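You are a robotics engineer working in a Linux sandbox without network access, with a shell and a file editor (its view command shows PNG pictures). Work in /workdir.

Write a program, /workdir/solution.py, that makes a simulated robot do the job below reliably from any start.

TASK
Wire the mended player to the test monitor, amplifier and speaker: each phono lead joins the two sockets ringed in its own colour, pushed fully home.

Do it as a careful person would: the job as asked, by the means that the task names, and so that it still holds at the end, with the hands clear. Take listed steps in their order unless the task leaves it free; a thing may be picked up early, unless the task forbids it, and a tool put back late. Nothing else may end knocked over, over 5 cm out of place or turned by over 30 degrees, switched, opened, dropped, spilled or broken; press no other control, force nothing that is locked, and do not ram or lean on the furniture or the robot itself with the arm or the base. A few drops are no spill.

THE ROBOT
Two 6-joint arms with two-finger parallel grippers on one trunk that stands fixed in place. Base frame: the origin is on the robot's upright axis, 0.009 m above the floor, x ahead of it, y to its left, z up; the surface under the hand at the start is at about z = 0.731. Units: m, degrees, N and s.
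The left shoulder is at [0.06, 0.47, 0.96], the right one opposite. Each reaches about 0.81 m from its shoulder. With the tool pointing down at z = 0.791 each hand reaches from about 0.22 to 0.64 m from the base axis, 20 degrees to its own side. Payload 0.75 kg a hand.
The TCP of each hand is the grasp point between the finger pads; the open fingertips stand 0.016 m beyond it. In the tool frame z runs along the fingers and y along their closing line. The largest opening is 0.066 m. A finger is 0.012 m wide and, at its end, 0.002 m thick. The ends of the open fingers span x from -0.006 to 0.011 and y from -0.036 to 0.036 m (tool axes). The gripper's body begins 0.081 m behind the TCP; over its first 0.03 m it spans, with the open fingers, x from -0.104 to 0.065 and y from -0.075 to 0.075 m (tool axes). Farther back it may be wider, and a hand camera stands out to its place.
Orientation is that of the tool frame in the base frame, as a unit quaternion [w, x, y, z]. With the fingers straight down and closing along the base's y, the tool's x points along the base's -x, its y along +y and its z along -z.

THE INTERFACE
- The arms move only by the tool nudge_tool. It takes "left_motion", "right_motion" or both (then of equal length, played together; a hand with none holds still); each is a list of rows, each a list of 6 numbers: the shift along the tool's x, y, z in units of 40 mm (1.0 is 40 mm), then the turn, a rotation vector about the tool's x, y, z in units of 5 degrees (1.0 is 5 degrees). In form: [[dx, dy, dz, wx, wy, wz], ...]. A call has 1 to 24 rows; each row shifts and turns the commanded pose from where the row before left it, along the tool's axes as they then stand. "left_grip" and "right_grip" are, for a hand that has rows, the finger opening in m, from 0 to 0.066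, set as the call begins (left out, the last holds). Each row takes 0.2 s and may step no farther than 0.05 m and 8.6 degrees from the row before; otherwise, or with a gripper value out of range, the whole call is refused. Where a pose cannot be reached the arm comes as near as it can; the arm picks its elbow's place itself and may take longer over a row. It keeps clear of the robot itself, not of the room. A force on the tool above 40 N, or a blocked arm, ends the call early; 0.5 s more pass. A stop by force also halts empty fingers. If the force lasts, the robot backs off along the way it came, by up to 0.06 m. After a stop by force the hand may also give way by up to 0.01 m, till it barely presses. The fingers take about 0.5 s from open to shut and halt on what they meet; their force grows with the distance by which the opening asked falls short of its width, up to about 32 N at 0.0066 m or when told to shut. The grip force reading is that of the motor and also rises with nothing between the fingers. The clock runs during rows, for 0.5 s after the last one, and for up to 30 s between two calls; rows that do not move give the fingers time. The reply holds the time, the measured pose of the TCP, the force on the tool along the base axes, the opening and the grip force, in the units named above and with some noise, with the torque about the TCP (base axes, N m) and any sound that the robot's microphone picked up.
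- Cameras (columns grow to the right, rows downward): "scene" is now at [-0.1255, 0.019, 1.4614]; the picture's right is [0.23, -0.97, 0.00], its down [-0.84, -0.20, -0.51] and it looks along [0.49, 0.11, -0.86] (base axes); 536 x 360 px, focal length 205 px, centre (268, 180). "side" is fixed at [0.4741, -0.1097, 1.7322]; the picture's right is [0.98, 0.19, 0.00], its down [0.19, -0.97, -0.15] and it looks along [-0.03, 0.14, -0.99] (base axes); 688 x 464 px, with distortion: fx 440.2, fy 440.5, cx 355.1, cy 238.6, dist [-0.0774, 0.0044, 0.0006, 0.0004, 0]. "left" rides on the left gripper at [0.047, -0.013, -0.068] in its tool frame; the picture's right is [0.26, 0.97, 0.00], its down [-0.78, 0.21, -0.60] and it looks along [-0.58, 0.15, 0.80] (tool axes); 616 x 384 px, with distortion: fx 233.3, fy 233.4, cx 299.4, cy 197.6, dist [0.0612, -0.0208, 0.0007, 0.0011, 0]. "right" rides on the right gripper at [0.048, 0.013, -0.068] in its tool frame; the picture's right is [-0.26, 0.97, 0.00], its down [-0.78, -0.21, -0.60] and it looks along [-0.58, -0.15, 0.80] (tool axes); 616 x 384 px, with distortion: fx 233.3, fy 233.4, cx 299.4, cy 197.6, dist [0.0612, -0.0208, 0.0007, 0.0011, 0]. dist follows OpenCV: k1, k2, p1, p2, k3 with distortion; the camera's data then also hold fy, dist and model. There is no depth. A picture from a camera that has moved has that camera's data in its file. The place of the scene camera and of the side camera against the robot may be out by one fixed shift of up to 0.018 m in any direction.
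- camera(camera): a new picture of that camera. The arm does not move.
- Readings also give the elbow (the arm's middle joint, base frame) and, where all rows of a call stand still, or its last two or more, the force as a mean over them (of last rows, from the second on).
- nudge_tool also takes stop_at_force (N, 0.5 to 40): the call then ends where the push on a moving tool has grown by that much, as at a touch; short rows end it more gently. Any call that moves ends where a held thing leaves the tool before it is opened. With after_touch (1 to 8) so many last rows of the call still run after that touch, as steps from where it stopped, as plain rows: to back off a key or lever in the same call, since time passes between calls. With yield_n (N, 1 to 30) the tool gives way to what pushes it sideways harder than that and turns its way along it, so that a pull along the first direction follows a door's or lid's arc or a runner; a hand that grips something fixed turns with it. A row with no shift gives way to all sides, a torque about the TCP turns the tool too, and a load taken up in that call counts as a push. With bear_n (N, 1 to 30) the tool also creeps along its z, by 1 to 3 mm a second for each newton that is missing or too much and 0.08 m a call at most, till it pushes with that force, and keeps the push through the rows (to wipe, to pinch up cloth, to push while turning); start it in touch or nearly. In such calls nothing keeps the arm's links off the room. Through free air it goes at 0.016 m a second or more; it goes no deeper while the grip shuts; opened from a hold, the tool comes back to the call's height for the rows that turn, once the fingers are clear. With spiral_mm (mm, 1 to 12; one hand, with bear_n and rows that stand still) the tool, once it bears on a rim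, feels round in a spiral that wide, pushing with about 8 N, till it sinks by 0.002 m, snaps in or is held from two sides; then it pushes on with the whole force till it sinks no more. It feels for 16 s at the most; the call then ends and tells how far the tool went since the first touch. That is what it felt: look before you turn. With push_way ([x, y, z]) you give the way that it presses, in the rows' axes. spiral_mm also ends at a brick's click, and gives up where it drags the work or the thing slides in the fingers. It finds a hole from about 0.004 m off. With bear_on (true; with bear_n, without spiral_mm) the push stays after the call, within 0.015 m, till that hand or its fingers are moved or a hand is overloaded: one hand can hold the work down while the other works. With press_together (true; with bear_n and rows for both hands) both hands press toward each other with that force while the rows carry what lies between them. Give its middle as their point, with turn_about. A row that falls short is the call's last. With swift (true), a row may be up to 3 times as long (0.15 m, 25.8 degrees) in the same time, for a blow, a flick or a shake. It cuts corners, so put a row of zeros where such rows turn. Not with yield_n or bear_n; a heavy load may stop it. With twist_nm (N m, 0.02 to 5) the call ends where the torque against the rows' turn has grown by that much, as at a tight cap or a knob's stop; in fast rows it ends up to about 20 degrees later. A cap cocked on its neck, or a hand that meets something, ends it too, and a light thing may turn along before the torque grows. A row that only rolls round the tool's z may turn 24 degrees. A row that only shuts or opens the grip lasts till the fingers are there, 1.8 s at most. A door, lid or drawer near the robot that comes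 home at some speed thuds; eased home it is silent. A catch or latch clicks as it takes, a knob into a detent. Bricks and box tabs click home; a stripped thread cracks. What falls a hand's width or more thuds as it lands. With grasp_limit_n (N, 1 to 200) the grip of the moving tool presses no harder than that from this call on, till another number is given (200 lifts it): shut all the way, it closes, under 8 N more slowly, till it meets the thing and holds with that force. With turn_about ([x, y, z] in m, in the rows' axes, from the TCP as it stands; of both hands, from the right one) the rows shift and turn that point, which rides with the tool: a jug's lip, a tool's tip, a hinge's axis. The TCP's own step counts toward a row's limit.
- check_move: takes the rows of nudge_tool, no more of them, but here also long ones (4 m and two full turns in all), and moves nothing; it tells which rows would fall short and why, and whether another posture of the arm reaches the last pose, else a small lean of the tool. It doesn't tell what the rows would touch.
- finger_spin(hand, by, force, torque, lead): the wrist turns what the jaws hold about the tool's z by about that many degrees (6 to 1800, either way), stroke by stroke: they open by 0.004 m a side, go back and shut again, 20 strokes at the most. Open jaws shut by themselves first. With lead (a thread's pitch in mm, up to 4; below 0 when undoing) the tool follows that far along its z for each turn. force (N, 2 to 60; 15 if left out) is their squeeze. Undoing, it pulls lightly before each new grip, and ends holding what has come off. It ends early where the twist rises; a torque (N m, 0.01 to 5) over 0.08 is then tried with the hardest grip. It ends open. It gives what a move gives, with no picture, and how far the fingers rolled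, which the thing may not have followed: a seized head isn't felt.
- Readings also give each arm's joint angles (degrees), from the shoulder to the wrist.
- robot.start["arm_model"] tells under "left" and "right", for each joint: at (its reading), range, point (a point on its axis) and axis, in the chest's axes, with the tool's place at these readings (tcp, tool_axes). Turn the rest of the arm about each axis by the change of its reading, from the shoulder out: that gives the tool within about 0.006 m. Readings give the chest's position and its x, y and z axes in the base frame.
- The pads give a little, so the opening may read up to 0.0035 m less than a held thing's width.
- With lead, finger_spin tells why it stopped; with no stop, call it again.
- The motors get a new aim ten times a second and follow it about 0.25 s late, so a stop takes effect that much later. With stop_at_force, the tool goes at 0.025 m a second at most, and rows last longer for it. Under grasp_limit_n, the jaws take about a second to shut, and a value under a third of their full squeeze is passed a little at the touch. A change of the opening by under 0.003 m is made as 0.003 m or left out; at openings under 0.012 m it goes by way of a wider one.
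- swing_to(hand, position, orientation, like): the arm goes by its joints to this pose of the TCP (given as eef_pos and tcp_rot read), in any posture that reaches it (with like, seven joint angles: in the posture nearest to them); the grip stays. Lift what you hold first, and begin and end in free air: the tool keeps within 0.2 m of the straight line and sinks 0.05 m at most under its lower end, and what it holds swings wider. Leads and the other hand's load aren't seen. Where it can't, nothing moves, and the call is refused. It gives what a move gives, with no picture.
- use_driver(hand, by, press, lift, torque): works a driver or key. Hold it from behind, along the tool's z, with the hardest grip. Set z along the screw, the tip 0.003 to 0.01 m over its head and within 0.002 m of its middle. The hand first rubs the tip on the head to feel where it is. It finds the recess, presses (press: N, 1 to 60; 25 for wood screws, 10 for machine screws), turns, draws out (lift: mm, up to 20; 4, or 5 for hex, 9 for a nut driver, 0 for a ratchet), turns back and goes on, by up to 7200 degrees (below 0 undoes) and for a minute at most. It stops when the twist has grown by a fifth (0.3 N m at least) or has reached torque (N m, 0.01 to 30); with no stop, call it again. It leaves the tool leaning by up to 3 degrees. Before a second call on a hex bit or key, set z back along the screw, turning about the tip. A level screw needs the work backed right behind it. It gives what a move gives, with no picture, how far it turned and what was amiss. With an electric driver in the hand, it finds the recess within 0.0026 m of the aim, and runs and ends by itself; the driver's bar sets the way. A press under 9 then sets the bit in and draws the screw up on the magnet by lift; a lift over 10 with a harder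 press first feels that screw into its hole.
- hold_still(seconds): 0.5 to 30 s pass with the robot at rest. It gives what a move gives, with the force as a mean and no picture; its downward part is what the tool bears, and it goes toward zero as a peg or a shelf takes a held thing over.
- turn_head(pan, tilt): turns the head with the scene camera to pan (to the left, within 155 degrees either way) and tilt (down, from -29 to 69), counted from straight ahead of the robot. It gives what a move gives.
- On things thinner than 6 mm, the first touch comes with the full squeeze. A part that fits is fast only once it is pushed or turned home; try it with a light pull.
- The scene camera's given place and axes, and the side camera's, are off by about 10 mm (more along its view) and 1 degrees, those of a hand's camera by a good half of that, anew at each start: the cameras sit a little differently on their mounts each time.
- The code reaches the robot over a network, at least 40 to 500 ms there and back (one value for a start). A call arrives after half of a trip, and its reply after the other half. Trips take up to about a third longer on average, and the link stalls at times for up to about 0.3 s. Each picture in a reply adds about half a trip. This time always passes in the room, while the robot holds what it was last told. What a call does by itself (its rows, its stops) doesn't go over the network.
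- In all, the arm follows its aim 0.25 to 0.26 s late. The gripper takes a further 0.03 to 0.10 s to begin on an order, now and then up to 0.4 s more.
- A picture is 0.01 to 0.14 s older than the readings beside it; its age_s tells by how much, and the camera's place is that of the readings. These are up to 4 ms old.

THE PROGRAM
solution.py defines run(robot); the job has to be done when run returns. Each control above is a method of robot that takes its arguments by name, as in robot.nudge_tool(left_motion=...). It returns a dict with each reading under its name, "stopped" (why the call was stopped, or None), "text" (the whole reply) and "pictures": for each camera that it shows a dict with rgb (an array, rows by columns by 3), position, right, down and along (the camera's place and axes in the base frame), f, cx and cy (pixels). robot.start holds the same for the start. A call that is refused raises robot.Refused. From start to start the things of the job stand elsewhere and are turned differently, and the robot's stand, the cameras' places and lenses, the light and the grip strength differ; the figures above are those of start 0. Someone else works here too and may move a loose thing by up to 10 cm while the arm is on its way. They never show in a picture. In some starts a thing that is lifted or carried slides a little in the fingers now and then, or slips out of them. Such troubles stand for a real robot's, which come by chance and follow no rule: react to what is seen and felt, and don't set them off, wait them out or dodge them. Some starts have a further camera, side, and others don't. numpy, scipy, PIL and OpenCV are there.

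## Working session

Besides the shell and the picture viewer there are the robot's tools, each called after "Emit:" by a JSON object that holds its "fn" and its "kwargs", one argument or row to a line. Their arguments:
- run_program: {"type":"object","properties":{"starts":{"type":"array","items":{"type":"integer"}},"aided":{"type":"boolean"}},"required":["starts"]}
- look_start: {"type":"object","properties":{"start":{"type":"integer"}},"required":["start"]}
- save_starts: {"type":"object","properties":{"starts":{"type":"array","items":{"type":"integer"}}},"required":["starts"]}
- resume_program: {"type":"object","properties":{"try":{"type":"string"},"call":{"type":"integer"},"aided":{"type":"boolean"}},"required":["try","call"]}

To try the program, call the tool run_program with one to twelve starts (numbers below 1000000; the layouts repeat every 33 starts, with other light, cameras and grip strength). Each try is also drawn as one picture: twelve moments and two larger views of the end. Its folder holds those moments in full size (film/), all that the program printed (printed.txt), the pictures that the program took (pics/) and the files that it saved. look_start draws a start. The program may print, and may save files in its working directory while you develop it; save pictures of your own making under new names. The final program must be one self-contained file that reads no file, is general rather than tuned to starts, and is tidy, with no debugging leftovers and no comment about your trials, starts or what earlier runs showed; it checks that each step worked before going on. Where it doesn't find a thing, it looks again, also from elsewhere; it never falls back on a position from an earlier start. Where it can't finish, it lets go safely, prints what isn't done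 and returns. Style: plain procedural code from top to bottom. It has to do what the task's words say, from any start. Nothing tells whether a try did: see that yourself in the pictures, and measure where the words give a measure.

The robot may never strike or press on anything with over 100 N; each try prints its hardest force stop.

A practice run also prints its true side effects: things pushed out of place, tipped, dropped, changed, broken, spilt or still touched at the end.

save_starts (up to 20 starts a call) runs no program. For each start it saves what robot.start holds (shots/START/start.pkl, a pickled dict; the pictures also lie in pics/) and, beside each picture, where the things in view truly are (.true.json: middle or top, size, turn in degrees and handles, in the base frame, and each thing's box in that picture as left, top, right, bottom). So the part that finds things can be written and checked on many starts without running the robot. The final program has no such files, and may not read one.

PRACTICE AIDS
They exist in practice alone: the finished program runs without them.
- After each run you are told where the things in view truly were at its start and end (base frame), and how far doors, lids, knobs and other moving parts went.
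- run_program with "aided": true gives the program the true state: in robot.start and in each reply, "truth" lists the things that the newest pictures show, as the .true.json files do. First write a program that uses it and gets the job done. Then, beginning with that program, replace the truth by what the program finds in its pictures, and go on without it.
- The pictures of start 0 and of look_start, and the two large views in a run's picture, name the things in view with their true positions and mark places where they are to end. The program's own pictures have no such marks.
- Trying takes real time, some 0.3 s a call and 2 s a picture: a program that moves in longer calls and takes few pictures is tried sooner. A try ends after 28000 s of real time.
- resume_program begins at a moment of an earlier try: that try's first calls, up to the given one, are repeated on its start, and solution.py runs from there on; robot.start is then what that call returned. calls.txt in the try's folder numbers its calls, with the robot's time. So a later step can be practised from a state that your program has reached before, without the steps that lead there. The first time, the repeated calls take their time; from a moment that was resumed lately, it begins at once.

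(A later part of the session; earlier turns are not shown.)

```bash
cd /workdir && cat dev/p1_base.py dev/p2_vision.py
```

```text
"""Plug four phono leads into the sockets ringed in their own colours."""
import collections
import itertools

import cv2
import numpy as np
from scipy.optimize import least_squares
from scipy.spatial.transform import Rotation

HANDS = ("left", "right")
SIDE = {"left": 1, "right": -1}
UP = np.array([0.0, 0.0, 1.0])

# The arms. Joint angles are in radians and counted the same way on both sides.
SHOULDER = {hand: np.array([0.06, 0.47 * SIDE[hand], 0.96]) for hand in HANDS}
UPPER_ARM, FOREARM, WRIST_TO_TCP = 0.30585, 0.300, 0.19974
CRANK = np.arctan2(0.05955, 0.300)
JOINT_MIN = np.radians([-170, -35, 22, -168, -100, -168])
JOINT_MAX = np.radians([170, 67, 160, 168, 120, 168])
STICTION = np.radians([0.30, 0.68, 0.50, 0.10, 0.12, 0.10])
STIFFNESS = np.array([70, 265, 260, 60, 130, 10])

# What is known about each arm: command, last reading and calibration.
ARM = {hand: {} for hand in HANDS}


# ---------------------------------------------------------------- geometry

def about(axis, angle):
    """Rotation matrix (or a stack of them) about the x, y or z axis."""
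    i, j = {"x": (1, 2), "y": (2, 0), "z": (0, 1)}[axis]
    matrix = np.zeros(np.shape(angle) + (3, 3)) + np.eye(3)
    matrix[..., i, i] = matrix[..., j, j] = np.cos(angle)
    matrix[..., j, i] = np.sin(angle)
    matrix[..., i, j] = -np.sin(angle)
    return matrix


def from_rotvec(vector):
    return Rotation.from_rotvec(vector).as_matrix()


def to_rotvec(matrix):
    return Rotation.from_matrix(matrix).as_rotvec()


def length(vector):
    return np.linalg.norm(vector, axis=-1)


def unit(vector):
    return vector / length(vector)[..., None]


def wrap(angle):
    return (angle + np.pi) % (2 * np.pi) - np.pi


def cheapest(options):
    """The one of these tuples that begins with the lowest cost."""
    return min(options, key=lambda option: option[0], default=None)


def direction(heading, rise=0.0):
    return np.array([np.cos(heading) * np.cos(rise), np.sin(heading) * np.cos(rise), np.sin(rise)])


def tool_axes(heading, lean, roll=0.0):
    """Fingers pointing down, leaned toward the heading and rolled about it (both in degrees)."""
    return about("z", heading) @ about("x", np.radians(roll)) @ about("y", np.pi - np.radians(lean))


# -------------------------------------------------------------- kinematics

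def chain(hand, joints):
    """Elbow, wrist, TCP and tool axes for one set of joint angles or a stack of them."""
    q = np.moveaxis(joints, -1, 0)
    waist = about("z", q[0])
    forearm = waist @ about("y", q[1] + q[2])
    axes = forearm @ about("z", q[3]) @ about("y", q[4]) @ about("z", q[5])
    elbow = SHOULDER[hand] + UPPER_ARM * (waist @ about("y", q[1] + CRANK))[..., 2]
    wrist = elbow + FOREARM * forearm[..., 2]
    return elbow, wrist, wrist + WRIST_TO_TCP * axes[..., 2], axes


def forward(hand, joints):
    return chain(hand, joints)[2:]


def jacobian(hand, joints):
    tcp, axes = forward(hand, joints + 1e-5 * np.eye(7, 6))
    return np.c_[tcp[:6] - tcp[6], to_rotvec(axes[:6] @ axes[6].T)].T / 1e-5


def joint_step(hand, joints, shift, turn):
    """The small joint motion for this shift of the TCP; the turn gives way at a straight wrist."""
    weights = np.array([1, 1, 1, 0.05, 0.05, 0.05])
    weighted = jacobian(hand, joints) * weights[:, None]
    damping = np.diag([1e-6, 1e-6, 1e-6, 4e-5, 1e-6, 1e-6])
    return np.linalg.solve(weighted.T @ weighted + damping, weighted.T @ (np.r_[shift, turn] * weights))


def postures(hand, tcp, axes):
    """The sets of joint angles within the limits that reach this pose."""
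    wrist = tcp - WRIST_TO_TCP * axes[:, 2] - SHOULDER[hand]
    span = length(wrist)
    if not 0.1 < span < UPPER_ARM + FOREARM:
        return []
    at_shoulder = np.arccos((UPPER_ARM ** 2 + span ** 2 - FOREARM ** 2) / (2 * UPPER_ARM * span))
    at_elbow = np.arccos((UPPER_ARM ** 2 + FOREARM ** 2 - span ** 2) / (2 * UPPER_ARM * FOREARM))
    waist = np.arctan2(wrist[1], wrist[0])
    shoulder = np.arccos(wrist[2] / span) - at_shoulder - CRANK
    elbow = np.pi - at_elbow + CRANK
    rest = (about("z", waist) @ about("y", shoulder + elbow)).T @ axes
    roll, twist = np.arctan2(rest[1, 2], rest[0, 2]), np.arctan2(rest[2, 1], -rest[2, 0])
    bend = np.arccos(np.clip(rest[2, 2], -1, 1))
    both = wrap(np.array([[waist, shoulder, elbow, roll, bend, twist],
                          [waist, shoulder, elbow, roll + np.pi, -bend, twist + np.pi]]))
    return [q for q in both if np.all((q > JOINT_MIN) & (q < JOINT_MAX))]


def corrected(hand, errors, joints, tcp, axes):
    """The true pose behind a reading, given six joint offsets, the base's shift and the gripper's turn."""
    read_tcp, read_axes = forward(hand, joints)
    true_tcp, true_axes = forward(hand, joints + errors[:6])
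    axes = true_axes @ np.swapaxes(read_axes, -1, -2) @ axes @ from_rotvec(errors[9:12])
    return tcp + true_tcp - read_tcp + errors[6:9], axes


def tool_pose(hand):
    arm = ARM[hand]
    return corrected(hand, arm["errors"], arm["joints"], arm["tcp"], arm["axes"])


def true_joints(hand):
    return ARM[hand]["joints"] + ARM[hand]["errors"][:6]


# ------------------------------------------------------------------ motion

def take_reading(hand, reply):
    ARM[hand].update(
        tcp=np.array(reply[hand + "_eef_pos"]),
        axes=Rotation.from_quat(np.roll(reply[hand + "_tcp_rot"], -1)).as_matrix(),
        joints=np.radians(np.delete(reply[hand + "_joint angles"], 2)) * np.where([1, 0, 0, 1, 0, 1], -SIDE[hand], 1),
        force=np.array(reply[hand + "_force"]),
        opening=reply[hand + "_gripper_width"])


def restart_command(hand, reply):
    """Take the command to be where the arm has come to rest, as at the start and after a call cut short."""
    take_reading(hand, reply)
    arm = ARM[hand]
    arm.update(command=(arm["tcp"], arm["axes"]), aim=arm["joints"], preload=np.zeros(6))


def lag(hand):
    """How far the TCP trails its aim; the soft arm shows any pull on it this way."""
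    return forward(hand, ARM[hand]["aim"])[0] - forward(hand, ARM[hand]["joints"])[0]


def drive(robot, hand, aims, grip=None, pause=0, lead=8):
    """Run the motors through these angles, leading each joint by its stiction. False if cut short."""
    arm = ARM[hand]
    rows = []
    for aim in aims:
        arm["preload"] = np.clip(arm["preload"] + lead * (aim - arm["aim"]), -STICTION, STICTION)
        (old_tcp, old_axes), (tcp, axes) = arm["command"], forward(hand, aim + arm["preload"])
        turn = to_rotvec(old_axes.T @ axes)
        parts = 1 + int(max(length(tcp - old_tcp) / 0.045, length(turn) / 0.145))
        for part in range(parts):
            shift = (tcp - old_tcp) @ old_axes @ from_rotvec(turn * part / parts)
            rows.append((np.r_[shift / 0.04, np.degrees(turn) / 5] / parts).tolist())
        arm.update(command=(tcp, axes), aim=aim)
    rows += [[0.0] * 6] * pause
    fingers = {} if grip is None else {hand + "_grip": grip}
    for first in range(0, len(rows), 24):
        reply = robot.nudge_tool(**{hand + "_motion": rows[first:first + 24]}, **fingers)
        take_reading(hand, reply)
        arm["snaps"] += "snap" in reply["text"]
        arm["blocked"] = any(word in str(reply["stopped"]) for word in ("blocked", "force"))
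        if reply["stopped"] or "out of reach" in reply["text"]:
            restart_command(hand, robot.hold_still(seconds=1.5))
            return False
    return True


def ease_off(robot, hand):
    """Let the aim come back to where the arm stands, so that it no longer pushes or pulls."""
    arm = ARM[hand]
    arm["preload"] = np.zeros(6)
    drive(robot, hand, np.linspace(arm["aim"], arm["joints"], 4), pause=2, lead=0)


# ---------------------------------------------------------------- pictures

# The bench from left to right: each device's place along the row, its width and its height.
DEVICE_NAMES = ("monitor", "player", "amplifier", "speaker")
DEVICE_PLACE = np.array([0.235, 0.0, -0.255, -0.450])
DEVICE_WIDTH = np.array([0.170, 0.260, 0.220, 0.130])
DEVICE_HEIGHT = np.array([0.193, 0.069, 0.087, 0.203])
COLOURS = ("yellow", "white", "red", "blue")
# The sockets: colour, device and distance to the left of the middle of its front.
SOCKETS = range(8)
SOCKET_COLOUR = ("yellow", "yellow", "white", "red", "white", "red", "blue", "blue")
SOCKET_DEVICE = np.array([0, 1, 1, 1, 2, 2, 2, 3])
SOCKET_OFFSET = np.array([-0.035, 0.075, -0.015, -0.075, 0.070, 0.010, -0.070, 0.010])
SOCKET_HEIGHT, RING_RADIUS, RING_PROUD = 0.037, 0.0115, 0.0025
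BENCH = {}


def take_picture(robot, hand):
    """A hand camera's picture, scaled to the brightness of the mat, with the arm's readings."""
    arm = ARM[hand]
    picture = robot.camera(camera=hand)["pictures"][hand]
    rgb = picture["rgb"].astype(np.float32)
    red, green, blue = cv2.split(rgb)
    mat = (green > 1.15 * red) & (green > 0.95 * blue) & (green > 45)
    axes = picture_axes(picture) @ arm["given_mount"][1].T
    return dict(hand=hand, joints=arm["joints"], opening=arm["opening"], axes=axes,
                tcp=picture["position"] - axes @ arm["given_mount"][0],
                rgb=rgb / np.median(green[mat] if mat.mean() > 0.02 else green),
                lens=np.array([[picture["f"], 0, picture["cx"]],
                               [0, picture.get("fy", picture["f"]), picture["cy"]], [0, 0, 1.0]]),
                distortion=np.array(picture.get("dist", np.zeros(5)), float))


def picture_axes(picture):
    return from_rotvec(to_rotvec(np.c_[picture["right"], picture["down"], picture["along"]]))


def camera_pose(view):
    arm = ARM[view["hand"]]
    tcp, axes = corrected(view["hand"], arm["errors"], view["joints"], view["tcp"], view["axes"])
    return tcp + axes @ arm["mount"][0], axes @ arm["mount"][1]


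def pixels(view, camera, points):
    """Where points appear to a camera whose position and axes are given in the same frame."""
    x, y, z = np.moveaxis((points - camera[0]) @ camera[1], -1, 0)
    x, y = x / np.maximum(z, 1e-3), y / np.maximum(z, 1e-3)
    k1, k2, p1, p2, k3 = view["distortion"]
    r2 = np.minimum(x * x + y * y, 3)
    gain = 1 + r2 * (k1 + r2 * (k2 + r2 * k3)) + np.clip(2 * p1 * y + 2 * p2 * x, -0.1, 0.1)
    return np.stack([x * gain + p2 * r2, y * gain + p1 * r2], -1) @ view["lens"][:2, :2] + view["lens"][:2, 2]


def rays(view, points):
    """Lines of sight through these pixels, in the camera's axes."""
    flat = cv2.undistortPointsIter(points[:, None], view["lens"], view["distortion"], None, None, (3, 20, 1e-6))
    return np.c_[flat[:, 0], np.ones(len(points))]


def sample(image, points):
    return cv2.remap(image, points.astype(np.float32), None, cv2.INTER_LINEAR, borderMode=cv2.BORDER_REPLICATE)


def strength(rgb, colour):
    """How strongly each pixel shows this colour: about 1 on a well-lit plug or ring, 0 on the mat."""
    red, green, blue = cv2.split(cv2.GaussianBlur(rgb, (0, 0), 0.7))
    if colour == "yellow":
        return np.minimum(red, 1.15 * green) - 1.5 * blue
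    if colour == "red":
        return red - 1.6 * np.maximum(green, blue)
    if colour == "blue":
        return 1.5 * (blue - 0.5 * red - 0.7 * green)
    grey = np.minimum(np.minimum(red, green), 1.25 * blue)
    return 0.6 * (grey - 2 * np.maximum(green - red, 0) - 0.7 * np.maximum(red - 1.35 * blue, 0)) - 0.15


def find_edges(image, points, normals, reach):
    """The steepest fall (or change of colour) along each normal: its place and its steepness."""
    steps = np.arange(-reach, reach + 0.01, 0.25)
    fall = -np.diff(sample(image, points[:, None] + normals[:, None] * steps[:, None]), axis=1)
    if fall.ndim == 3:
        fall = length(fall)
    near_peak = abs(np.arange(fall.shape[1]) - fall.argmax(1)[:, None]) < 10
    weights = np.maximum(fall - 0.4 * fall.max(1)[:, None], 1e-9) * near_peak
    return points + normals * (weights @ (steps[1:] - 0.125) / weights.sum(1))[:, None], 4 * fall.max(1)


# ------------------------------------------- the cameras against the fingers

def finger_outline(opening):
    """Points on the fingertips' outline in the tool frame, and the outline's direction there."""
    edges = (([-0.001, 0, 0.016], [0.369, -0.103, 1], np.linspace(-0.035, -0.002, 14)),
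             ([-0.001, 0, 0.016], [1, 0, 0], np.linspace(0.0015, 0.008, 8)),
             ([0.0086, 0.0018, 0.016], [0.21, 0.427, -1], np.linspace(0.002, 0.022, 12)))
    points = np.vstack([corner + np.outer(run, way) for corner, way, run in edges]) + [0, opening / 2, 0]
    ways = np.vstack([np.tile(way, (len(run), 1)) for _, way, run in edges])
    return np.vstack([points, points * [1, -1, 1]]), np.vstack([ways, ways * [-1, 1, -1]])


def fit_mount(hand, views):
    """Find where the camera really sits on the hand from the outline of the black fingers."""
    view, (position, axes) = views[0], ARM[hand]["given_mount"]
    image = cv2.GaussianBlur(np.mean([np.minimum(v["rgb"][..., 1], 1) for v in views], 0), (0, 0), 0.8)
    points, ways = finger_outline(view["opening"])

    def mount(change):
        return position + change[:3], from_rotvec(change[3:]) @ axes

    normals = unit(pixels(view, (position, axes), points + 1e-4 * ways) - pixels(view, (position, axes), points))
    normals = normals[:, ::-1] * [1, -1]
    shifts = np.array(list(itertools.product(np.arange(-0.015, 0.0151, 0.0015), repeat=3)))
    outlines = pixels(view, (position, axes), points - shifts[:, None])
    contrast = (sample(image, outlines + 4 * normals) - sample(image, outlines - 4 * normals)).mean(1)
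    change = np.r_[shifts[np.argmax(contrast - 100 * length(shifts) ** 2)], 0, 0, 0]
    for reach in (6, 4, 3, 3):
        found, _ = find_edges(-image, pixels(view, mount(change), points), normals, reach)
        change = least_squares(
            lambda x: np.r_[((pixels(view, mount(x), points) - found) * normals).sum(1), x[3:] / 0.01],
            change, loss="cauchy", f_scale=reach / 6, x_scale="jac").x
    ARM[hand]["mount"] = mount(change)


# ------------------------------------------------------------- the sockets

def ellipse_points(ellipse):
    """Points round an OpenCV ellipse, their normals and the matrix that maps it to the unit circle."""
    turn = np.linspace(0, 2 * np.pi, 48, endpoint=False)
    circle = np.c_[np.cos(turn), np.sin(turn)]
    shape = about("z", np.radians(ellipse[2]))[:2, :2] * np.array(ellipse[1]) / 2
    return ellipse[0] + circle @ shape.T, unit(circle @ np.linalg.inv(shape)), np.linalg.inv(shape)


def ring_outline(image, contour):
    """The exact outline of a blob if it is an ellipse with a dark middle."""
    if len(contour) < 20 or cv2.contourArea(contour, True) > -30:
        return None
    ellipse = cv2.fitEllipse(contour)
    short, long = sorted(ellipse[1])
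    if not (short > 6 and long < 150 and abs(4 * cv2.contourArea(contour) / (np.pi * short * long) - 1) < 0.05):
        return None
    found, _ = find_edges(image, *ellipse_points(ellipse)[:2], 3)
    ellipse = cv2.fitEllipse(found.astype(np.float32))
    points, _, to_circle = ellipse_points(ellipse)
    spokes = found - ellipse[0]
    scatter = np.std(length(spokes) * (1 - 1 / length(spokes @ to_circle.T)))
    middle, band = sample(image, ellipse[0] + np.multiply.outer([0, 0.6], spokes))
    return points[::4] if scatter < 0.13 + 0.003 * long and middle[0] < 0.9 * np.percentile(band, 30) else None


def find_rings(view):
    """The coloured socket rings in a picture, as lines of sight to their outlines."""
    if "rings" in view:
        return view["rings"]
    rings = view["rings"] = []
    for colour in COLOURS:
        image, middles = strength(view["rgb"], colour), []
        for level in (0.9, 0.65, 0.45, 0.3, 0.2, 0.12):
            for contour in cv2.findContours(np.uint8(image > level), cv2.RETR_LIST, cv2.CHAIN_APPROX_NONE)[0]:
                outline = ring_outline(image, contour)
                if outline is not None and all(length(outline.mean(0) - middle) > 5 for middle in middles):
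                    middles.append(outline.mean(0))
                    rings.append(dict(colour=colour, view=view, rays=rays(view, outline)))
    return rings


def ring_position(ring):
    """A ring's rough place, from its direction and apparent size."""
    position, axes = camera_pose(ring["view"])
    sights = unit(ring["rays"])
    spread = np.sqrt(2 * np.linalg.eigvalsh(np.cov(sights.T, bias=True))[-1])
    return position + axes @ unit(sights.mean(0)) * RING_RADIUS / spread


def ring_at_level(ring):
    """Where the line of sight to a ring comes down to the height of the sockets."""
    eye = camera_pose(ring["view"])[0]
    sight = ring_position(ring) - eye
    return eye + sight * (BENCH["height"] - eye[2]) / sight[2]


def ring_misfit(position, axes, sights, centre, yaw):
    """How far lines of sight pass from the outline of upright rings, in milliradians."""
    normal = np.stack([np.cos(yaw), np.sin(yaw), 0 * yaw], -1)[..., None, :]
    sights = sights @ np.swapaxes(axes, -1, -2)
    toward = (centre - position)[..., None, :]
    facing = np.maximum((sights * normal).sum(-1, keepdims=True), 0.02)
    depth = (toward * normal).sum(-1, keepdims=True) / facing
    spokes = depth * sights - toward
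    slope = (unit(spokes) - normal * (unit(spokes) * sights).sum(-1, keepdims=True) / facing) @ axes[..., :2]
    return 1000 * (length(spokes) - RING_RADIUS) / length(slope * depth)


def socket_places(devices, height):
    x, y, yaw = devices[SOCKET_DEVICE].T
    return np.c_[x - SOCKET_OFFSET * np.sin(yaw), y + SOCKET_OFFSET * np.cos(yaw), np.full(len(x), height)]


def socket_pose(socket):
    return socket_places(BENCH["devices"], BENCH["height"])[socket], BENCH["devices"][SOCKET_DEVICE[socket], 2]


def match_rings(rings, places, tolerance):
    """Pairs of a ring and the socket of its colour that lies within the tolerance."""
    pairs = []
    for ring in rings:
        distances = length(places - ring_position(ring)) + (np.array(SOCKET_COLOUR) != ring["colour"])
        if distances.min() < tolerance:
            pairs.append((ring, distances.argmin()))
    return pairs


def guess_bench(rings):
    """Place a straight row of devices where it explains the most rings. False if they show too few sockets."""
    row = np.c_[np.zeros(4), DEVICE_PLACE, np.zeros(4)]
    guesses = [(row + (ring_position(ring) - place) * [1, 1, 0], ring_position(ring)[2])
               for ring in rings for place, colour in zip(socket_places(row, 0), SOCKET_COLOUR)
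               if colour == ring["colour"]]
    best = max(guesses, default=None, key=lambda guess: sum(
        len(match_rings(rings, socket_places(*guess), tolerance)) for tolerance in (0.04, 0.07)))
    if not best or len({socket for _, socket in match_rings(rings, socket_places(*best), 0.08)}) < 5:
        return False
    BENCH["devices"], BENCH["height"] = best
    return True


def calibrate(rings, tolerance):
    """Fit the devices' places and both arms' joint offsets to all the rings seen. Gives the matches."""
    pairs = match_rings(rings, socket_places(BENCH["devices"], BENCH["height"]), tolerance)
    seen = {hand: [np.array(column) for column in zip(*[
        (ring["view"]["joints"], ring["view"]["tcp"], ring["view"]["axes"], ring["rays"], socket)
        for ring, socket in pairs if ring["view"]["hand"] == hand])] for hand in HANDS}
    arm_spread = np.r_[np.radians([1, 1, 1, 2.5, 2.5, 2.5]), 0.002, 0.002, 0.002, 0.01, 0.01, 0.01]
    row_spread = np.array([[0.02, 0.02, 0.15], [1, 1, 1], [0.002, 0.002, 0.005], [0.02, 0.02, 0.15]])

    def misfit(x, exact):
        devices, arms = x[:12].reshape(4, 3), x[13:].reshape(2, -1)
        in_row = (devices - devices[1]) @ about("z", devices[1, 2]) - np.outer(DEVICE_PLACE, [0, 1, 0])
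        parts = [arms / arm_spread, in_row / row_spread]
        for hand, arm in zip(HANDS, arms):
            if seen[hand]:
                joints, tcp, axes, sights, sockets = seen[hand]
                tcp, axes = corrected(hand, arm, joints, tcp, axes)
                position, axes = tcp + axes @ ARM[hand]["mount"][0], axes @ ARM[hand]["mount"][1]
                centres = socket_places(devices, x[12])[sockets]
                if exact:
                    parts.append(ring_misfit(position, axes, sights, centres, devices[SOCKET_DEVICE[sockets], 2]) / 4)
                else:
                    parts.append(200 * (unit((centres - position)[:, None] @ axes)[:, 0] - unit(sights.mean(1))))
        return np.concatenate([part.ravel() for part in parts])

    x = np.concatenate([BENCH["devices"].ravel(), [BENCH["height"]]] + [ARM[hand]["errors"] for hand in HANDS])
    for exact in (False, True):
        x = least_squares(misfit, x, args=(exact,), loss="soft_l1", f_scale=2, x_scale="jac", max_nfev=30).x
    BENCH.update(devices=x[:12].reshape(4, 3), row=x[3:6].copy(), height=x[12], table=x[12] - SOCKET_HEIGHT)
    for hand, arm in zip(HANDS, x[13:].reshape(2, -1)):
        ARM[hand]["errors"] = arm
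    DEBUG("calibrate", len(rings), len(pairs), np.sqrt(np.mean(misfit(x, True)[36:] ** 2)))
    return pairs
```

```bash
cd /workdir && cat dev/p3_plugs.py dev/p4_moves.py
```

```text
# --------------------------------------------------------------- the plugs

# A plug is given by the centre of its coloured barrel and the axis along which its pin points.
BARREL_RADIUS, BARREL_HALF, NECK_RADIUS, PIN_TIP = 0.0062, 0.012, 0.0043, 0.030
CHAMFER = 0.0006
# How far the middle of the barrel stands from the ring when the plug is home.
SEATED = 0.019
# Finger openings for looking and for going round a plug.
WIDE, AJAR = 0.066, 0.028
# The least and the most that the opening reads on a barrel, and the most with nothing at all in the fingers.
EMPTY, OVERFULL, SHUT = 0.0085, 0.0135, 0.002
FINGERTIP = np.array([0.004, 0, 0.016])
MAT_CORNER, MAT_STEP = np.array([0.1, -0.6]), 0.002


def finger_points(opening):
    """Corners of the two fingers in the tool frame."""
    corners = np.array([[-0.001, 0, 0.016], [0.009, 0, 0.016], [-0.001, 0.002, 0.016], [0.009, 0.002, 0.016],
                        [-0.013, 0.004, -0.015], [-0.002, 0.003, -0.015], [0.016, 0.016, -0.015],
                        [-0.025, 0.006, -0.05], [-0.025, 0.025, -0.05], [-0.013, 0.006, -0.05], [0.028, 0.03, -0.05]])
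    return (corners + [0, opening / 2, 0]) * np.array([[[1, 1, 1]], [[1, -1, 1]]])


def visible(view):
    """1 where the hand's own fingers hide nothing. The far one can't hide a plug that they hold."""
    if "visible" not in view:
        mount = ARM[view["hand"]]["mount"]
        mask = np.zeros(view["rgb"].shape[:2], np.uint8)
        mask[3:-3, 3:-3] = 1
        for finger, side in zip(pixels(view, mount, finger_points(view["opening"])), (1, -1)):
            if view["opening"] > 0.016 or side * mount[0][1] > 0.004:
                cv2.fillConvexPoly(mask, cv2.convexHull(np.int32(finger.round())), 0)
        view["visible"] = mask
    return view["visible"]


def colour_image(view, colour):
    """The strength of a colour, whether in light or shade."""
    if colour not in view:
        view[colour] = strength(view["rgb"], colour) / (cv2.GaussianBlur(view["rgb"], (0, 0), 0.7).max(2) + 0.2)
    return view[colour]


def barrel_outline(eye, centre, axis):
    """Points round the barrel's colour as seen from the eye, and the outline's direction there."""
    ahead = (eye - centre) @ axis
    outward = eye - centre - ahead * axis
    frame = np.array([unit(outward), np.cross(axis, unit(outward)), axis])
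    limb = np.arccos(min(BARREL_RADIUS / length(outward), 0.9))
    points, ways = [], []
    for end in (1, -1):
        for run in np.linspace(-0.8, 0.8, 9):
            points.append([BARREL_RADIUS * np.cos(limb), end * BARREL_RADIUS * np.sin(limb), run * BARREL_HALF])
            ways.append([0, 0, -end])
        radius, inset = (NECK_RADIUS, 0) if end * ahead > BARREL_HALF else (BARREL_RADIUS, CHAMFER)
        for angle in limb * np.linspace(-0.7, 0.7, 7):
            points.append([radius * np.cos(angle), radius * np.sin(angle), end * (BARREL_HALF - inset)])
            ways.append([-end * np.sin(angle), end * np.cos(angle), 0])
    return centre + points @ frame, ways @ frame


def fit_plug(shots, plug, spread, reaches=(0.003, 0.002, 0.001)):
    """A plug fitted to its barrel's edges in (view, camera) pairs, with the share of the edges that fit.

    The spread tells how far it may shift ahead, to the left and up, how far it may swing to the left
    and up, and how much its halo may change: the pixels by which its colour bleeds outward."""
    frame = plug_frame(plug["axis"])

    def pose(x):
        return plug["centre"] + x[:3] @ frame, unit(np.r_[1, x[3:5]] @ frame)

    def misfit(x):
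        return plug["halo"] + x[5] + np.concatenate([
            ((pixels(view, camera, barrel_outline(camera[0], *pose(x))[0]) - found) * normals).sum(1)[usable]
            for (view, camera), (found, normals, usable) in zip(shots, edges)])

    x = np.zeros(6)
    for reach in reaches:
        edges, in_sight = [], 0
        for view, camera in shots:
            points, ways = barrel_outline(camera[0], *pose(x))
            outline = pixels(view, camera, points)
            normals = unit(pixels(view, camera, points + 1e-4 * ways) - outline)[:, ::-1] * [1, -1]
            clear = sample(visible(view), outline + np.multiply.outer([0, 2], normals)).min(0) > 0
            found, steepness = find_edges(colour_image(view, plug["colour"]).clip(-0.1, 0.3), outline, normals,
                                          max(round(reach * view["lens"][0, 0] / length(plug["centre"] - camera[0])), 3))
            edges.append((find_edges(view["rgb"], found, normals, 2)[0], normals, clear & (steepness > 0.05)))
            in_sight += max(clear.sum(), 20)
        x = least_squares(lambda x: np.r_[misfit(x), 0.5 * x / spread], x,
                          loss="soft_l1", f_scale=0.5, x_scale="jac", max_nfev=8).x
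    return dict(plug, centre=pose(x)[0], axis=pose(x)[1], halo=plug["halo"] + x[5],
                share=np.sum(abs(misfit(x)) < 0.9) / in_sight * (abs(plug["halo"] + x[5]) < 1.3))


def plug_frame(axis):
    """Rows: ahead, left and up for a plug with this axis."""
    left = unit(np.cross(UP, axis))
    return np.array([axis, left, np.cross(axis, left)])


def gap_to_devices(points):
    """Level distance from the devices, which count as reaching back without end."""
    gaps = []
    for (x, y, yaw), width in zip(BENCH["devices"], DEVICE_WIDTH):
        local = (points - [x, y, 0]) @ about("z", yaw)
        gaps.append(np.hypot(np.maximum(-local[..., 0], 0), np.maximum(abs(local[..., 1]) - width / 2 - 0.02, 0)))
    return np.min(gaps, 0)


def mat_grid(height):
    """Points over the free part of the bench, at this height above it."""
    x, y = MAT_CORNER[:, None, None] + MAT_STEP * np.mgrid[:280, :600]
    return np.stack([x, y, 0 * x + BENCH["table"] + height], -1)


def thin_image(view, colour, size=41):
    """The strength of a colour in things that are less than so many pixels wide."""
    if (colour, size) not in view:
        image = colour_image(view, colour).clip(0)
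        view[colour, size] = cv2.morphologyEx(image, cv2.MORPH_TOPHAT, np.ones((size, size)))
    return view[colour, size]


def seats(colour):
    """The middles of the plugs of this colour that are in their sockets."""
    poses = [socket_pose(socket) for socket in BENCH["filled"] if SOCKET_COLOUR[socket] == colour]
    return [place - SEATED * direction(yaw) for place, yaw in poses]


def behind_seated(eye, colour, point):
    """Whether a plug of this colour that is in its socket lies on the line of sight to the point."""
    return any(length(np.cross(seat - eye, unit(point - eye))) < 0.013 for seat in seats(colour))


def probe(image, view, plug, offsets):
    """An image's values at points ahead of, left of and above the middle of a lying plug."""
    points = plug["centre"] + np.array(offsets) @ plug_frame(plug["axis"])
    return sample(image, pixels(view, camera_pose(view), points)[None])[0]


def tail_score(view, plug):
    """How well a black sleeve and a cord show behind the barrel; next to nothing if there is no sleeve."""
    light = probe(view["rgb"], view, plug, [[0.007, 0, 0], [-0.007, 0, 0], [-0.016, 0, 0.002], [-0.019, 0, 0.002]])
    barrel, sleeve = light.max(1).clip(0.01, 1).reshape(2, 2).sum(1)
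    cord = probe(colour_image(view, plug["colour"]), view, plug,
                 list(itertools.product((-0.034, -0.04), np.linspace(-0.006, 0.006, 7), [-0.001])))
    return max(0.75 - sleeve / barrel, 0.01) * (0.2 + 5 * cord.reshape(2, -1).max(1).clip(0, 0.2).mean())


def colour_of(view, plug):
    """The colour of a barrel, if it has one. Glare makes any of them look a little white."""
    tints = [probe(colour_image(view, colour), view, plug, [[0.007, 0, 0], [-0.007, 0, 0]]).mean()
             - 0.2 * (colour == "white") for colour in COLOURS]
    return COLOURS[np.argmax(tints)] if max(tints) > 0.03 else None


def on_mat(view, plug):
    """Whether the green mat shows on at least one side of a barrel."""
    red, green, _ = probe(view["rgb"], view, plug, [[0, 0.01, 0], [0, -0.01, 0]]).T
    return any(green > 1.1 * red)


def crowding(view, plug):
    """From 0 to 1: how much of the leads lies where the fingers would go round a plug."""
    leads = np.float32(np.max([thin_image(view, colour) for colour in COLOURS], 0) > 0.1) * visible(view)
    sides = list(itertools.product(np.linspace(-0.012, 0.009, 8), (-0.015, -0.012, 0.012, 0.015), [-0.002]))
    return min(6 * probe(leads, view, plug, sides).mean(), 1)


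def find_plugs(view, colours):
    """The plugs of these colours that lie on the bench in this picture."""
    camera, grid = camera_pose(view), mat_grid(BARREL_RADIUS)
    spots = pixels(view, camera, grid)
    in_sight = sample(visible(view), spots) * (gap_to_devices(grid) > 0.004) * (unit(camera[0] - grid)[..., 2] > 0.4)
    frames = np.array([plug_frame(direction(heading)) for heading in np.radians(np.arange(0, 360, 6))])
    cross = np.array([[0.007, 0, 0], [-0.007, 0, 0], [0, 0.01, 0], [0, -0.01, 0]])
    sleeve = np.array([[-0.016, 0, 0.002], [-0.019, 0, 0.002]])
    plugs = []
    for colour in colours:
        thick = cv2.erode(sample(thin_image(view, colour), spots) * in_sight, np.ones((3, 3)))
        thick = cv2.GaussianBlur(thick.clip(0, 0.4), (0, 0), 2.5)
        for spot in grid[(thick > 0.05) & (thick == cv2.dilate(thick, np.ones((7, 7))))]:
            tints = sample(colour_image(view, colour), pixels(view, camera, spot + cross @ frames))
            light = sample(view["rgb"], pixels(view, camera, spot + sleeve @ frames)).max(2)
            scores = tints.clip(0, 0.3) @ [1, 1, -1, -1] - light.clip(0, 1).sum(1)
            plug = fit_plug([(view, camera)], dict(colour=colour, centre=spot, axis=frames[scores.argmax(), 0], halo=0),
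                            [0.01, 0.01, 0.0002, 0.5, 0.005, 0.03])
            plug = max(plug, dict(plug, axis=-plug["axis"]), key=lambda plug: tail_score(view, plug))
            if (plug["share"] > 0.6 and tail_score(view, plug) > 0.02 and on_mat(view, plug)
                    and colour_of(view, plug) == colour and not behind_seated(camera[0], colour, plug["centre"])
                    and probe(visible(view), view, plug, [*cross[:2], sleeve[0]]).all()):
                doubt = length(plug["centre"] - camera[0]) - 0.3 * (plug["share"] + tail_score(view, plug))
                plugs.append(dict(plug, doubt=doubt, crowded=crowding(view, plug), awkward=False))
    return plugs


def fit_in_space(shots, colour, centre):
    """A plug near this point that may lie any way, fitted in several pictures."""
    guesses = [dict(colour=colour, centre=centre, axis=direction(*angles), halo=0)
               for angles in itertools.product(np.arange(0, 3, 0.52), (-0.8, 0, 0.8))]
    spread = [0.005, 0.005, 0.005, 0.4, 0.4, 0.2]
    plug = max((fit_plug(shots, guess, spread, (0.005, 0.003, 0.002, 0.001)) for guess in guesses),
               key=lambda fit: fit["share"] * (fit["centre"][2] > BENCH["table"] + 0.002))
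    return max(plug, dict(plug, axis=-plug["axis"]), key=lambda end: sum(tail_score(view, end) for view, _ in shots))


def search_space(views, colour, known):
    """A plug that is propped up or partly hidden, found where many views agree on something as thick as a barrel."""
    points = np.vstack([mat_grid(height)[::2, ::2] for height in np.arange(BARREL_RADIUS, 0.07, 0.004)])
    votes = []
    for view in views:
        camera = camera_pose(view)
        spots = pixels(view, camera, points)
        inside = cv2.distanceTransform(np.uint8(thin_image(view, colour) > 0.06), cv2.DIST_L2, 3)
        radius = (sample(inside, spots) - 1) * length(points - camera[0]) / view["lens"][0, 0]
        votes.append(np.interp(radius, [0.002, 0.005, 0.009, 0.012], [-0.2, 1, 1, 0]) * sample(visible(view), spots))
    total = np.sum(votes, 0) * (gap_to_devices(points) > 0.006)
    taken = [seat + [0, aside, 0] for seat in seats(colour) for aside in (-0.01, 0.01)]
    taken += [plug["centre"] for plug in known if plug["colour"] == colour]
    for _ in range(4):
        for place in taken:
            total *= length(points - place) > 0.02
        best = np.unravel_index(total.argmax(), total.shape)
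        if total[best] < 1.1:
            break
        shots = sorted(((view, camera_pose(view)) for view, vote in zip(views, votes) if vote[best] > 0),
                       key=lambda shot: length(shot[1][0] - points[best]))[:3]
        plug = fit_in_space(shots, colour, points[best])
        DEBUG(" search", colour, plug["centre"] * 1000, plug["axis"], total.max(), plug["share"], [round(float(tail_score(view, plug)), 2) for view, _ in shots])
        if (plug["share"] > 0.5 and all(length(plug["centre"] - place) > 0.012 for place in taken)
                and any(on_mat(view, plug) and colour_of(view, plug) == colour for view, _ in shots)):
            plug["centre"][2] = max(plug["centre"][2], BENCH["table"] + BARREL_RADIUS)
            return [dict(plug, doubt=1, crowded=crowding(shots[0][0], plug), awkward=True)]
        taken.append(points[best])
    return []


def fit_socket(shots, socket, place):
    """Fit a ring to what shows of its outline past the fingers and a plug, in (view, plug) pairs.

    Gives its place and the number of edge points that fit in the worst view."""
    yaw = socket_pose(socket)[1]
    frame = plug_frame(direction(yaw))
    turn = np.linspace(0, 2 * np.pi, 48, endpoint=False)
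    circle = np.c_[0 * turn, np.cos(turn), np.sin(turn)] @ frame
    cameras, masks = [camera_pose(view) for view, _ in shots], []
    for (view, (centre, axis)), camera in zip(shots, cameras):
        body = np.vstack([centre + run * axis + radius * circle for run, radius in (
            (-0.04, 0.003), (-BARREL_HALF, BARREL_RADIUS), (BARREL_HALF, BARREL_RADIUS), (PIN_TIP, 0.002))])
        mask = np.ones(view["rgb"].shape[:2], np.uint8)
        for shape in (pixels(view, camera, body), *pixels(view, ARM[view["hand"]]["mount"], finger_points(view["opening"]))):
            cv2.fillConvexPoly(mask, cv2.convexHull(np.int32(shape.round())), 0)
        masks.append(cv2.erode(mask, np.ones((5, 5))))

    def outline(x, view, camera, more=0.0):
        return pixels(view, camera, place + x[:3] @ frame + (RING_RADIUS + x[3] + more) * circle)

    def misfits(x):
        return [((outline(x, view, camera) - found) * normals).sum(1)[usable]
                for (view, _), camera, (found, normals, usable) in zip(shots, cameras, edges)]

    x = np.zeros(4)
    for reach in (6, 4, 3):
        edges = []
        for (view, _), camera, mask in zip(shots, cameras, masks):
            points = outline(x, view, camera)
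            normals = unit(outline(x, view, camera, 0.001) - points)
            found, steepness = find_edges(colour_image(view, SOCKET_COLOUR[socket]).clip(-0.1, 0.4), points, normals, reach)
            edges.append((find_edges(strength(view["rgb"], SOCKET_COLOUR[socket]), found, normals, 2)[0], normals,
                          (sample(mask, np.array([points, found])).min(0) > 0) & (steepness > 0.04)))
        x = least_squares(lambda x: np.concatenate(misfits(x) + [x / [0.004, 0.004, 0.002, 0.0003]]),
                          x, loss="soft_l1", f_scale=0.4, x_scale="jac", max_nfev=10).x
    return place + x[:3] @ frame, min(np.sum(abs(misfit) < 0.7) for misfit in misfits(x))


# ------------------------------------------------------ the bench from above

def top_view(views):
    """Several pictures blended into one of the mat, with a pixel for each point of its grid."""
    grid = mat_grid(0.003)
    total, weights = 0 * grid, 1e-6
    for view in views:
        camera = camera_pose(view)
        spots, steepness = pixels(view, camera, grid), unit(camera[0] - grid)[..., 2]
        weight = (sample(visible(view), spots) * (steepness > 0.3) * steepness ** 4)[..., None]
        total, weights = total + weight * sample(view["rgb"], spots), weights + weight
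    return dict(rgb=np.float32(total / weights))


def sample_top(image, points):
    return sample(image, (points[..., 1::-1] - MAT_CORNER[::-1]) / MAT_STEP)


def follow_devices(views):
    """Note where a device has been shifted or turned, from the line where it meets the green mat and from its rings."""
    red, green, _ = cv2.split(top_view(views)["rgb"])
    mat = np.where(green > 0.01, (10 * (green - red) / (green + red + 0.1)).clip(0, 1), np.nan)
    shifts, turns = np.mgrid[-0.08:0.04:0.001, -0.42:0.421:0.0175].reshape(2, -1)
    for device, width in zip(BENCH["devices"], DEVICE_WIDTH):
        poses = device + np.outer(shifts, direction(device[2])) + np.outer(turns, UP)
        foot = np.outer(np.linspace(-0.42, 0.42, 30), [0, width, 0]) + [RING_PROUD, 0, 0]
        lines = np.array([sample_top(mat, poses[:, None] + (foot + [depth, 0, 0]) @ about("z", -poses[:, 2]))
                          for depth in (-0.006, -0.002, 0.002, 0.006, 0.012, 0.02)])
        scores = np.nansum(lines[:2].mean(0) - lines[2:].max(0), 1) / len(foot)
        unmoved = scores[(abs(shifts) < 0.0045) & (abs(turns) < 0.02)].max()
        if scores.max() > max(0.35, unmoved + 0.1):
            DEBUG("device", width, shifts[scores.argmax()] * 1000, turns[scores.argmax()] * 57.3, scores.max(), unmoved)
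            device[:] = poses[scores.argmax()]
    places = socket_places(BENCH["devices"], BENCH["height"])
    pairs = match_rings([ring for view in views for ring in find_rings(view)], places, 0.035)
    for number, device in enumerate(BENCH["devices"]):
        left = direction(device[2] + np.pi / 2)
        asides = [(ring_at_level(ring) - places[socket]) @ left
                  for ring, socket in pairs if SOCKET_DEVICE[socket] == number]
        if asides and abs(np.median(asides)) > 0.007:
            DEBUG("device aside", number, np.array(asides) * 1000)
            device += np.median(asides) * left


def cord_entry(top, plug):
    """Follow a plug's cord. Gives the place where it runs under a device, or None, and the free length."""
    image = thin_image(top, plug["colour"], 9).clip(0, 0.3)
    point, heading = plug["centre"] - 0.03 * plug["axis"], heading_of(-plug["axis"])
    turns, unseen = np.radians(np.arange(-30, 31, 5)), 0
    for run in np.arange(0.03, 0.3, 0.005):
        if gap_to_devices(point) < 0.001:
            return point, run
        ahead = point + np.outer([0.004, 0.008, 0.012], [1, 0, 0]) @ about("z", -heading - turns)
        scores = sample_top(image, ahead).mean(1) * (1 - 0.3 * turns ** 2)
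        unseen = 0 if scores.max() > 0.04 else unseen + 1
        if unseen > 3:
            break
        heading += 0 if unseen else turns[scores.argmax()]
        point = point + 0.005 * direction(heading)
    return None, 0.4


# ------------------------------------------------------- moving among things

# Corners of the gripper's body in the tool frame: bracket, finger rail, camera and motor.
GRIPPER = np.array([[x, y * side, z] for side in (-1, 0, 1) for x, y, z in (
    (-0.062, 0.022, -0.081), (-0.100, 0.022, -0.096), (-0.111, 0.022, -0.117), (-0.075, 0.022, -0.140),
    (-0.022, 0.075, -0.070), (0.028, 0.075, -0.070), (-0.022, 0.075, -0.100), (0.028, 0.075, -0.100),
    (-0.026, 0.058, -0.070), (0.030, 0.058, -0.070), (0.003, 0.075, -0.070), (0.003, 0.075, -0.100),
    (-0.035, 0.040, -0.070), (0.035, 0.040, -0.070), (-0.035, 0.040, -0.100), (0.035, 0.040, -0.100),
    (0.047, 0.022, -0.060), (0.066, 0.022, -0.076), (0.060, 0.022, -0.095),
    (-0.030, 0.030, -0.140), (0.030, 0.030, -0.140), (-0.035, 0.035, -0.180), (0.035, 0.035, -0.180))])
PLATE = (np.array([-0.1, 0, 0.803]), 0.0, np.array([0.29, 0.8, 0.031]))
# The side wall's place along the row of devices.
WALL_PLACE = -0.7


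def on_bench(out, along):
    """The point of the mat this far out from the row of devices and this far along it."""
    x, y, yaw = BENCH["row"]
    return [x, y, BENCH["table"]] + about("z", yaw) @ [-out, along, 0]


def gap(points):
    """Distance from the robot's own plate, the side wall, the devices and the plugs already in them."""
    boxes = [PLATE, (on_bench(0, WALL_PLACE - 1), BENCH["row"][2], np.ones(3))]
    for (x, y, yaw), width, height in zip(BENCH["devices"], DEVICE_WIDTH, DEVICE_HEIGHT):
        boxes.append(([x, y, BENCH["table"]] + 0.1 * direction(yaw), yaw, [0.1, width / 2, height]))
    for socket in BENCH["filled"]:
        place, yaw = socket_pose(socket)
        boxes.append((place - 0.025 * direction(yaw), yaw, [0.025, 0.006, 0.006]))
    beyond = np.array([abs((points - middle) @ about("z", yaw)) - half for middle, yaw, half in boxes])
    return np.min(length(np.maximum(beyond, 0)) + np.minimum(beyond.max(-1), 0), 0)


def clearances(hand, joints, opening):
    """How far points of the arm stay from everything; the fingers alone may reach down to the mat."""
    elbow, wrist, tcp, axes = chain(hand, joints)
    in_tool = np.vstack([GRIPPER, *finger_points(opening), ARM[hand]["pin"]])
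    points = tcp[..., None, :] + in_tool @ np.swapaxes(axes, -1, -2)
    above = points[..., 2] - BENCH["table"] + 0.02 * (np.arange(len(in_tool)) >= len(GRIPPER))
    forearm = gap(np.linspace(wrist, elbow, 8, axis=-2)) - 0.04
    return np.concatenate([np.minimum(gap(points), above), forearm], -1)


def moved(hand, joints, tcp, axes):
    """The joint angles near these that put the tool at this pose."""
    for _ in range(8):
        now_tcp, now_axes = forward(hand, joints)
        step = joint_step(hand, joints, tcp - now_tcp, to_rotvec(axes @ now_axes.T))
        joints = np.clip(joints + step / max(1, 4 * abs(step).max()), JOINT_MIN, JOINT_MAX)
    return joints


def glide(hand, start, goal):
    """Joint angles that take the TCP along a straight line; the forearm rolls while the wrist is bent."""
    ends = forward(hand, np.array([start, goal]))[0]
    count = 2 + int(max(length(ends[1] - ends[0]) / 0.025, abs(goal - start).max() / 0.1))
    path, line = np.linspace(start, goal, count), np.linspace(*ends, count)
    progress = np.cumsum(np.r_[0, np.clip(abs(path[1:, 4] + path[:-1, 4]), 0.1, 0.6) ** 2])
    path += np.outer((progress / progress[-1] - np.linspace(0, 1, count)) * (goal - start)[3], [0, 0, 0, 1, 0, -1])
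    for _ in range(5):
        tcp = forward(hand, path[:, None] + 1e-5 * np.eye(4, 6) * [1, 1, 1, 0, 0, 0])[0]
        slopes = (tcp[:, :3] - tcp[:, 3:]) / 1e-5
        path[:, :3] += np.linalg.solve(slopes @ np.swapaxes(slopes, 1, 2) + 0.002 * np.eye(3),
                                       slopes @ (line - tcp[:, 3])[..., None])[..., 0]
        path = np.clip(path, np.minimum(JOINT_MIN, start), np.maximum(JOINT_MAX, start))
    return path


def route(hand, start, goal, opening):
    """A path between two postures, no higher and no farther back than it needs to be."""
    wanted = clearances(hand, np.array([start, goal]), opening).min(0).clip(max=0.035)
    tried = []
    for rise, back in ((0, 0), (0.04, 0), (0.04, 0.04), (0.08, 0), (0.08, 0.07), (0.14, 0), (0.14, 0.1), (0.22, 0.06)):
        stops = [start, goal]
        if rise:
            for joints in (start, goal):
                tcp, axes = forward(hand, joints)
                via = [max(tcp[0] - back, min(tcp[0], 0.28)), tcp[1], max(tcp[2], BENCH["table"] + 0.05 + rise)]
                stops.insert(-1, moved(hand, joints, np.array(via), axes))
        path = np.vstack([glide(hand, a, b)[1:] for a, b in zip(stops, stops[1:])])
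        tried.append((np.max((wanted - clearances(hand, path, opening)) / wanted.clip(0.005)), path))
        if tried[-1][0] < 0.3:
            break
    if min(t[0] for t in tried) > 0.3: DEBUG("route", hand, [round(t[0], 2) for t in tried], np.degrees(goal).round())
    return cheapest(tried)[1]


def tugged(hand):
    """Whether something holds the hand back. The soft first joint shows even a pull too weak to drag a device."""
    arm = ARM[hand]
    return (abs(arm["aim"] - arm["joints"])[0] > 0.04 or length(lag(hand) * [1, 1, 2]) > 0.045
            or length(arm["force"]) > 25)


def carry(robot, hand, aims):
    """Take a held plug through these angles in short legs, giving up if its cord holds it back."""
    arm = ARM[hand]
    for first in range(0, len(aims), 2):
        done = drive(robot, hand, aims[first:first + 2], pause=7 * (first + 2 >= len(aims)))
        KEEP('leg', hand=hand)
        if done and tugged(hand):
            drive(robot, hand, [], pause=6)
            KEEP('leg2', hand=hand)
        if arm["blocked"] or tugged(hand):
            DEBUG(" snag", np.degrees(arm["aim"] - arm["joints"])[:3], arm["force"]); take_picture(robot, hand)
            arm["snagged"] = True
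            ease_off(robot, hand)
        if arm["snagged"] or not done:
            return False
    return True


def travel(robot, hand, goal, grip=None, wary=True):
    """Go to this posture and come to rest there, starting afresh if a move is cut short."""
    arm = ARM[hand]
    holding, arm["snagged"] = wary and grip is None and SHUT < arm["opening"] < OVERFULL, False
    for _ in range(3):
        aims = route(hand, true_joints(hand), goal, max(arm["opening"], grip or 0)) - arm["errors"][:6]
        if carry(robot, hand, aims) if holding else drive(robot, hand, aims, grip, pause=7):
            if abs(true_joints(hand) - goal).max() > 0.1: DEBUG("off posture", np.degrees(true_joints(hand)), np.degrees(goal))
            return True
        if arm["snagged"] or holding and arm["opening"] < SHUT:
            break
    return False


def reaches(hand, tcp, axes, opening):
    """The free postures for this pose, each with a cost for being cramped, near a limit or straight-wristed."""
    found = []
    for joints in postures(hand, tcp, axes):
        room = clearances(hand, joints, opening).min()
        margin = np.minimum(joints - JOINT_MIN, JOINT_MAX - joints).min()
        if room > 0.004:
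            found.append((np.maximum(1 - np.array([room / 0.015, margin / 0.3, abs(joints[4]) / 0.35]), 0) @ [3, 1.5, 2],
                          joints))
    return found


def swing(start, goal):
    """A cost for the way between two postures, higher if it passes through a straight wrist."""
    change = goal - start
    return 0.1 * (length(change) + abs(change[3] + change[5])) + 0.5 * (start[4] * goal[4] < 0)


def go_to(robot, hand, poses):
    """Travel to the easiest of these poses, favouring the first, and open wide there. False if none can be reached."""
    options = [(cost + swing(true_joints(hand), joints) + 0.2 * rank, joints)
               for rank, (tcp, axes) in enumerate(poses) for cost, joints in reaches(hand, np.array(tcp), axes, WIDE)]
    if not options or not travel(robot, hand, cheapest(options)[1]):
        return False
    return ARM[hand]["opening"] > WIDE - 0.003 or drive(robot, hand, [], WIDE, pause=2)


def park(robot, hand):
    go_to(robot, hand, [([x, 0.4 * SIDE[hand], z], tool_axes(0, 15)) for x, z in ((0.3, 1.0), (0.3, 1.03), (0.33, 1.07))])


def take_turn(robot, hand):
    """Only one arm works over the bench at a time."""
    if BENCH["at work"] not in (hand, None):
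        park(robot, BENCH["at work"])
    BENCH["at work"] = hand


def step_to(robot, hand, tcp, axes, gain=1.0, stride=0.006):
    """A short straight move by what the tool is still off this pose."""
    joints = true_joints(hand)
    (now_tcp, now_axes), (model_tcp, model_axes) = tool_pose(hand), forward(hand, joints)
    change = moved(hand, joints, model_tcp + tcp - now_tcp, axes @ now_axes.T @ model_axes) - joints
    count = 1 + int(length(tcp - now_tcp) / stride)
    return drive(robot, hand, ARM[hand]["aim"] + gain * np.outer(np.arange(1, count + 1) / count, change), pause=2)


def settle(robot, hand, tcp, axes, tolerance, rounds=6):
    """Creep up to a pose till the TCP is within the tolerance."""
    for _ in range(rounds):
        off = length(tcp - tool_pose(hand)[0])
        if off < tolerance:
            return True
        step_to(robot, hand, tcp, axes, max(0.5, 1 - 0.001 / off))
    return False
```

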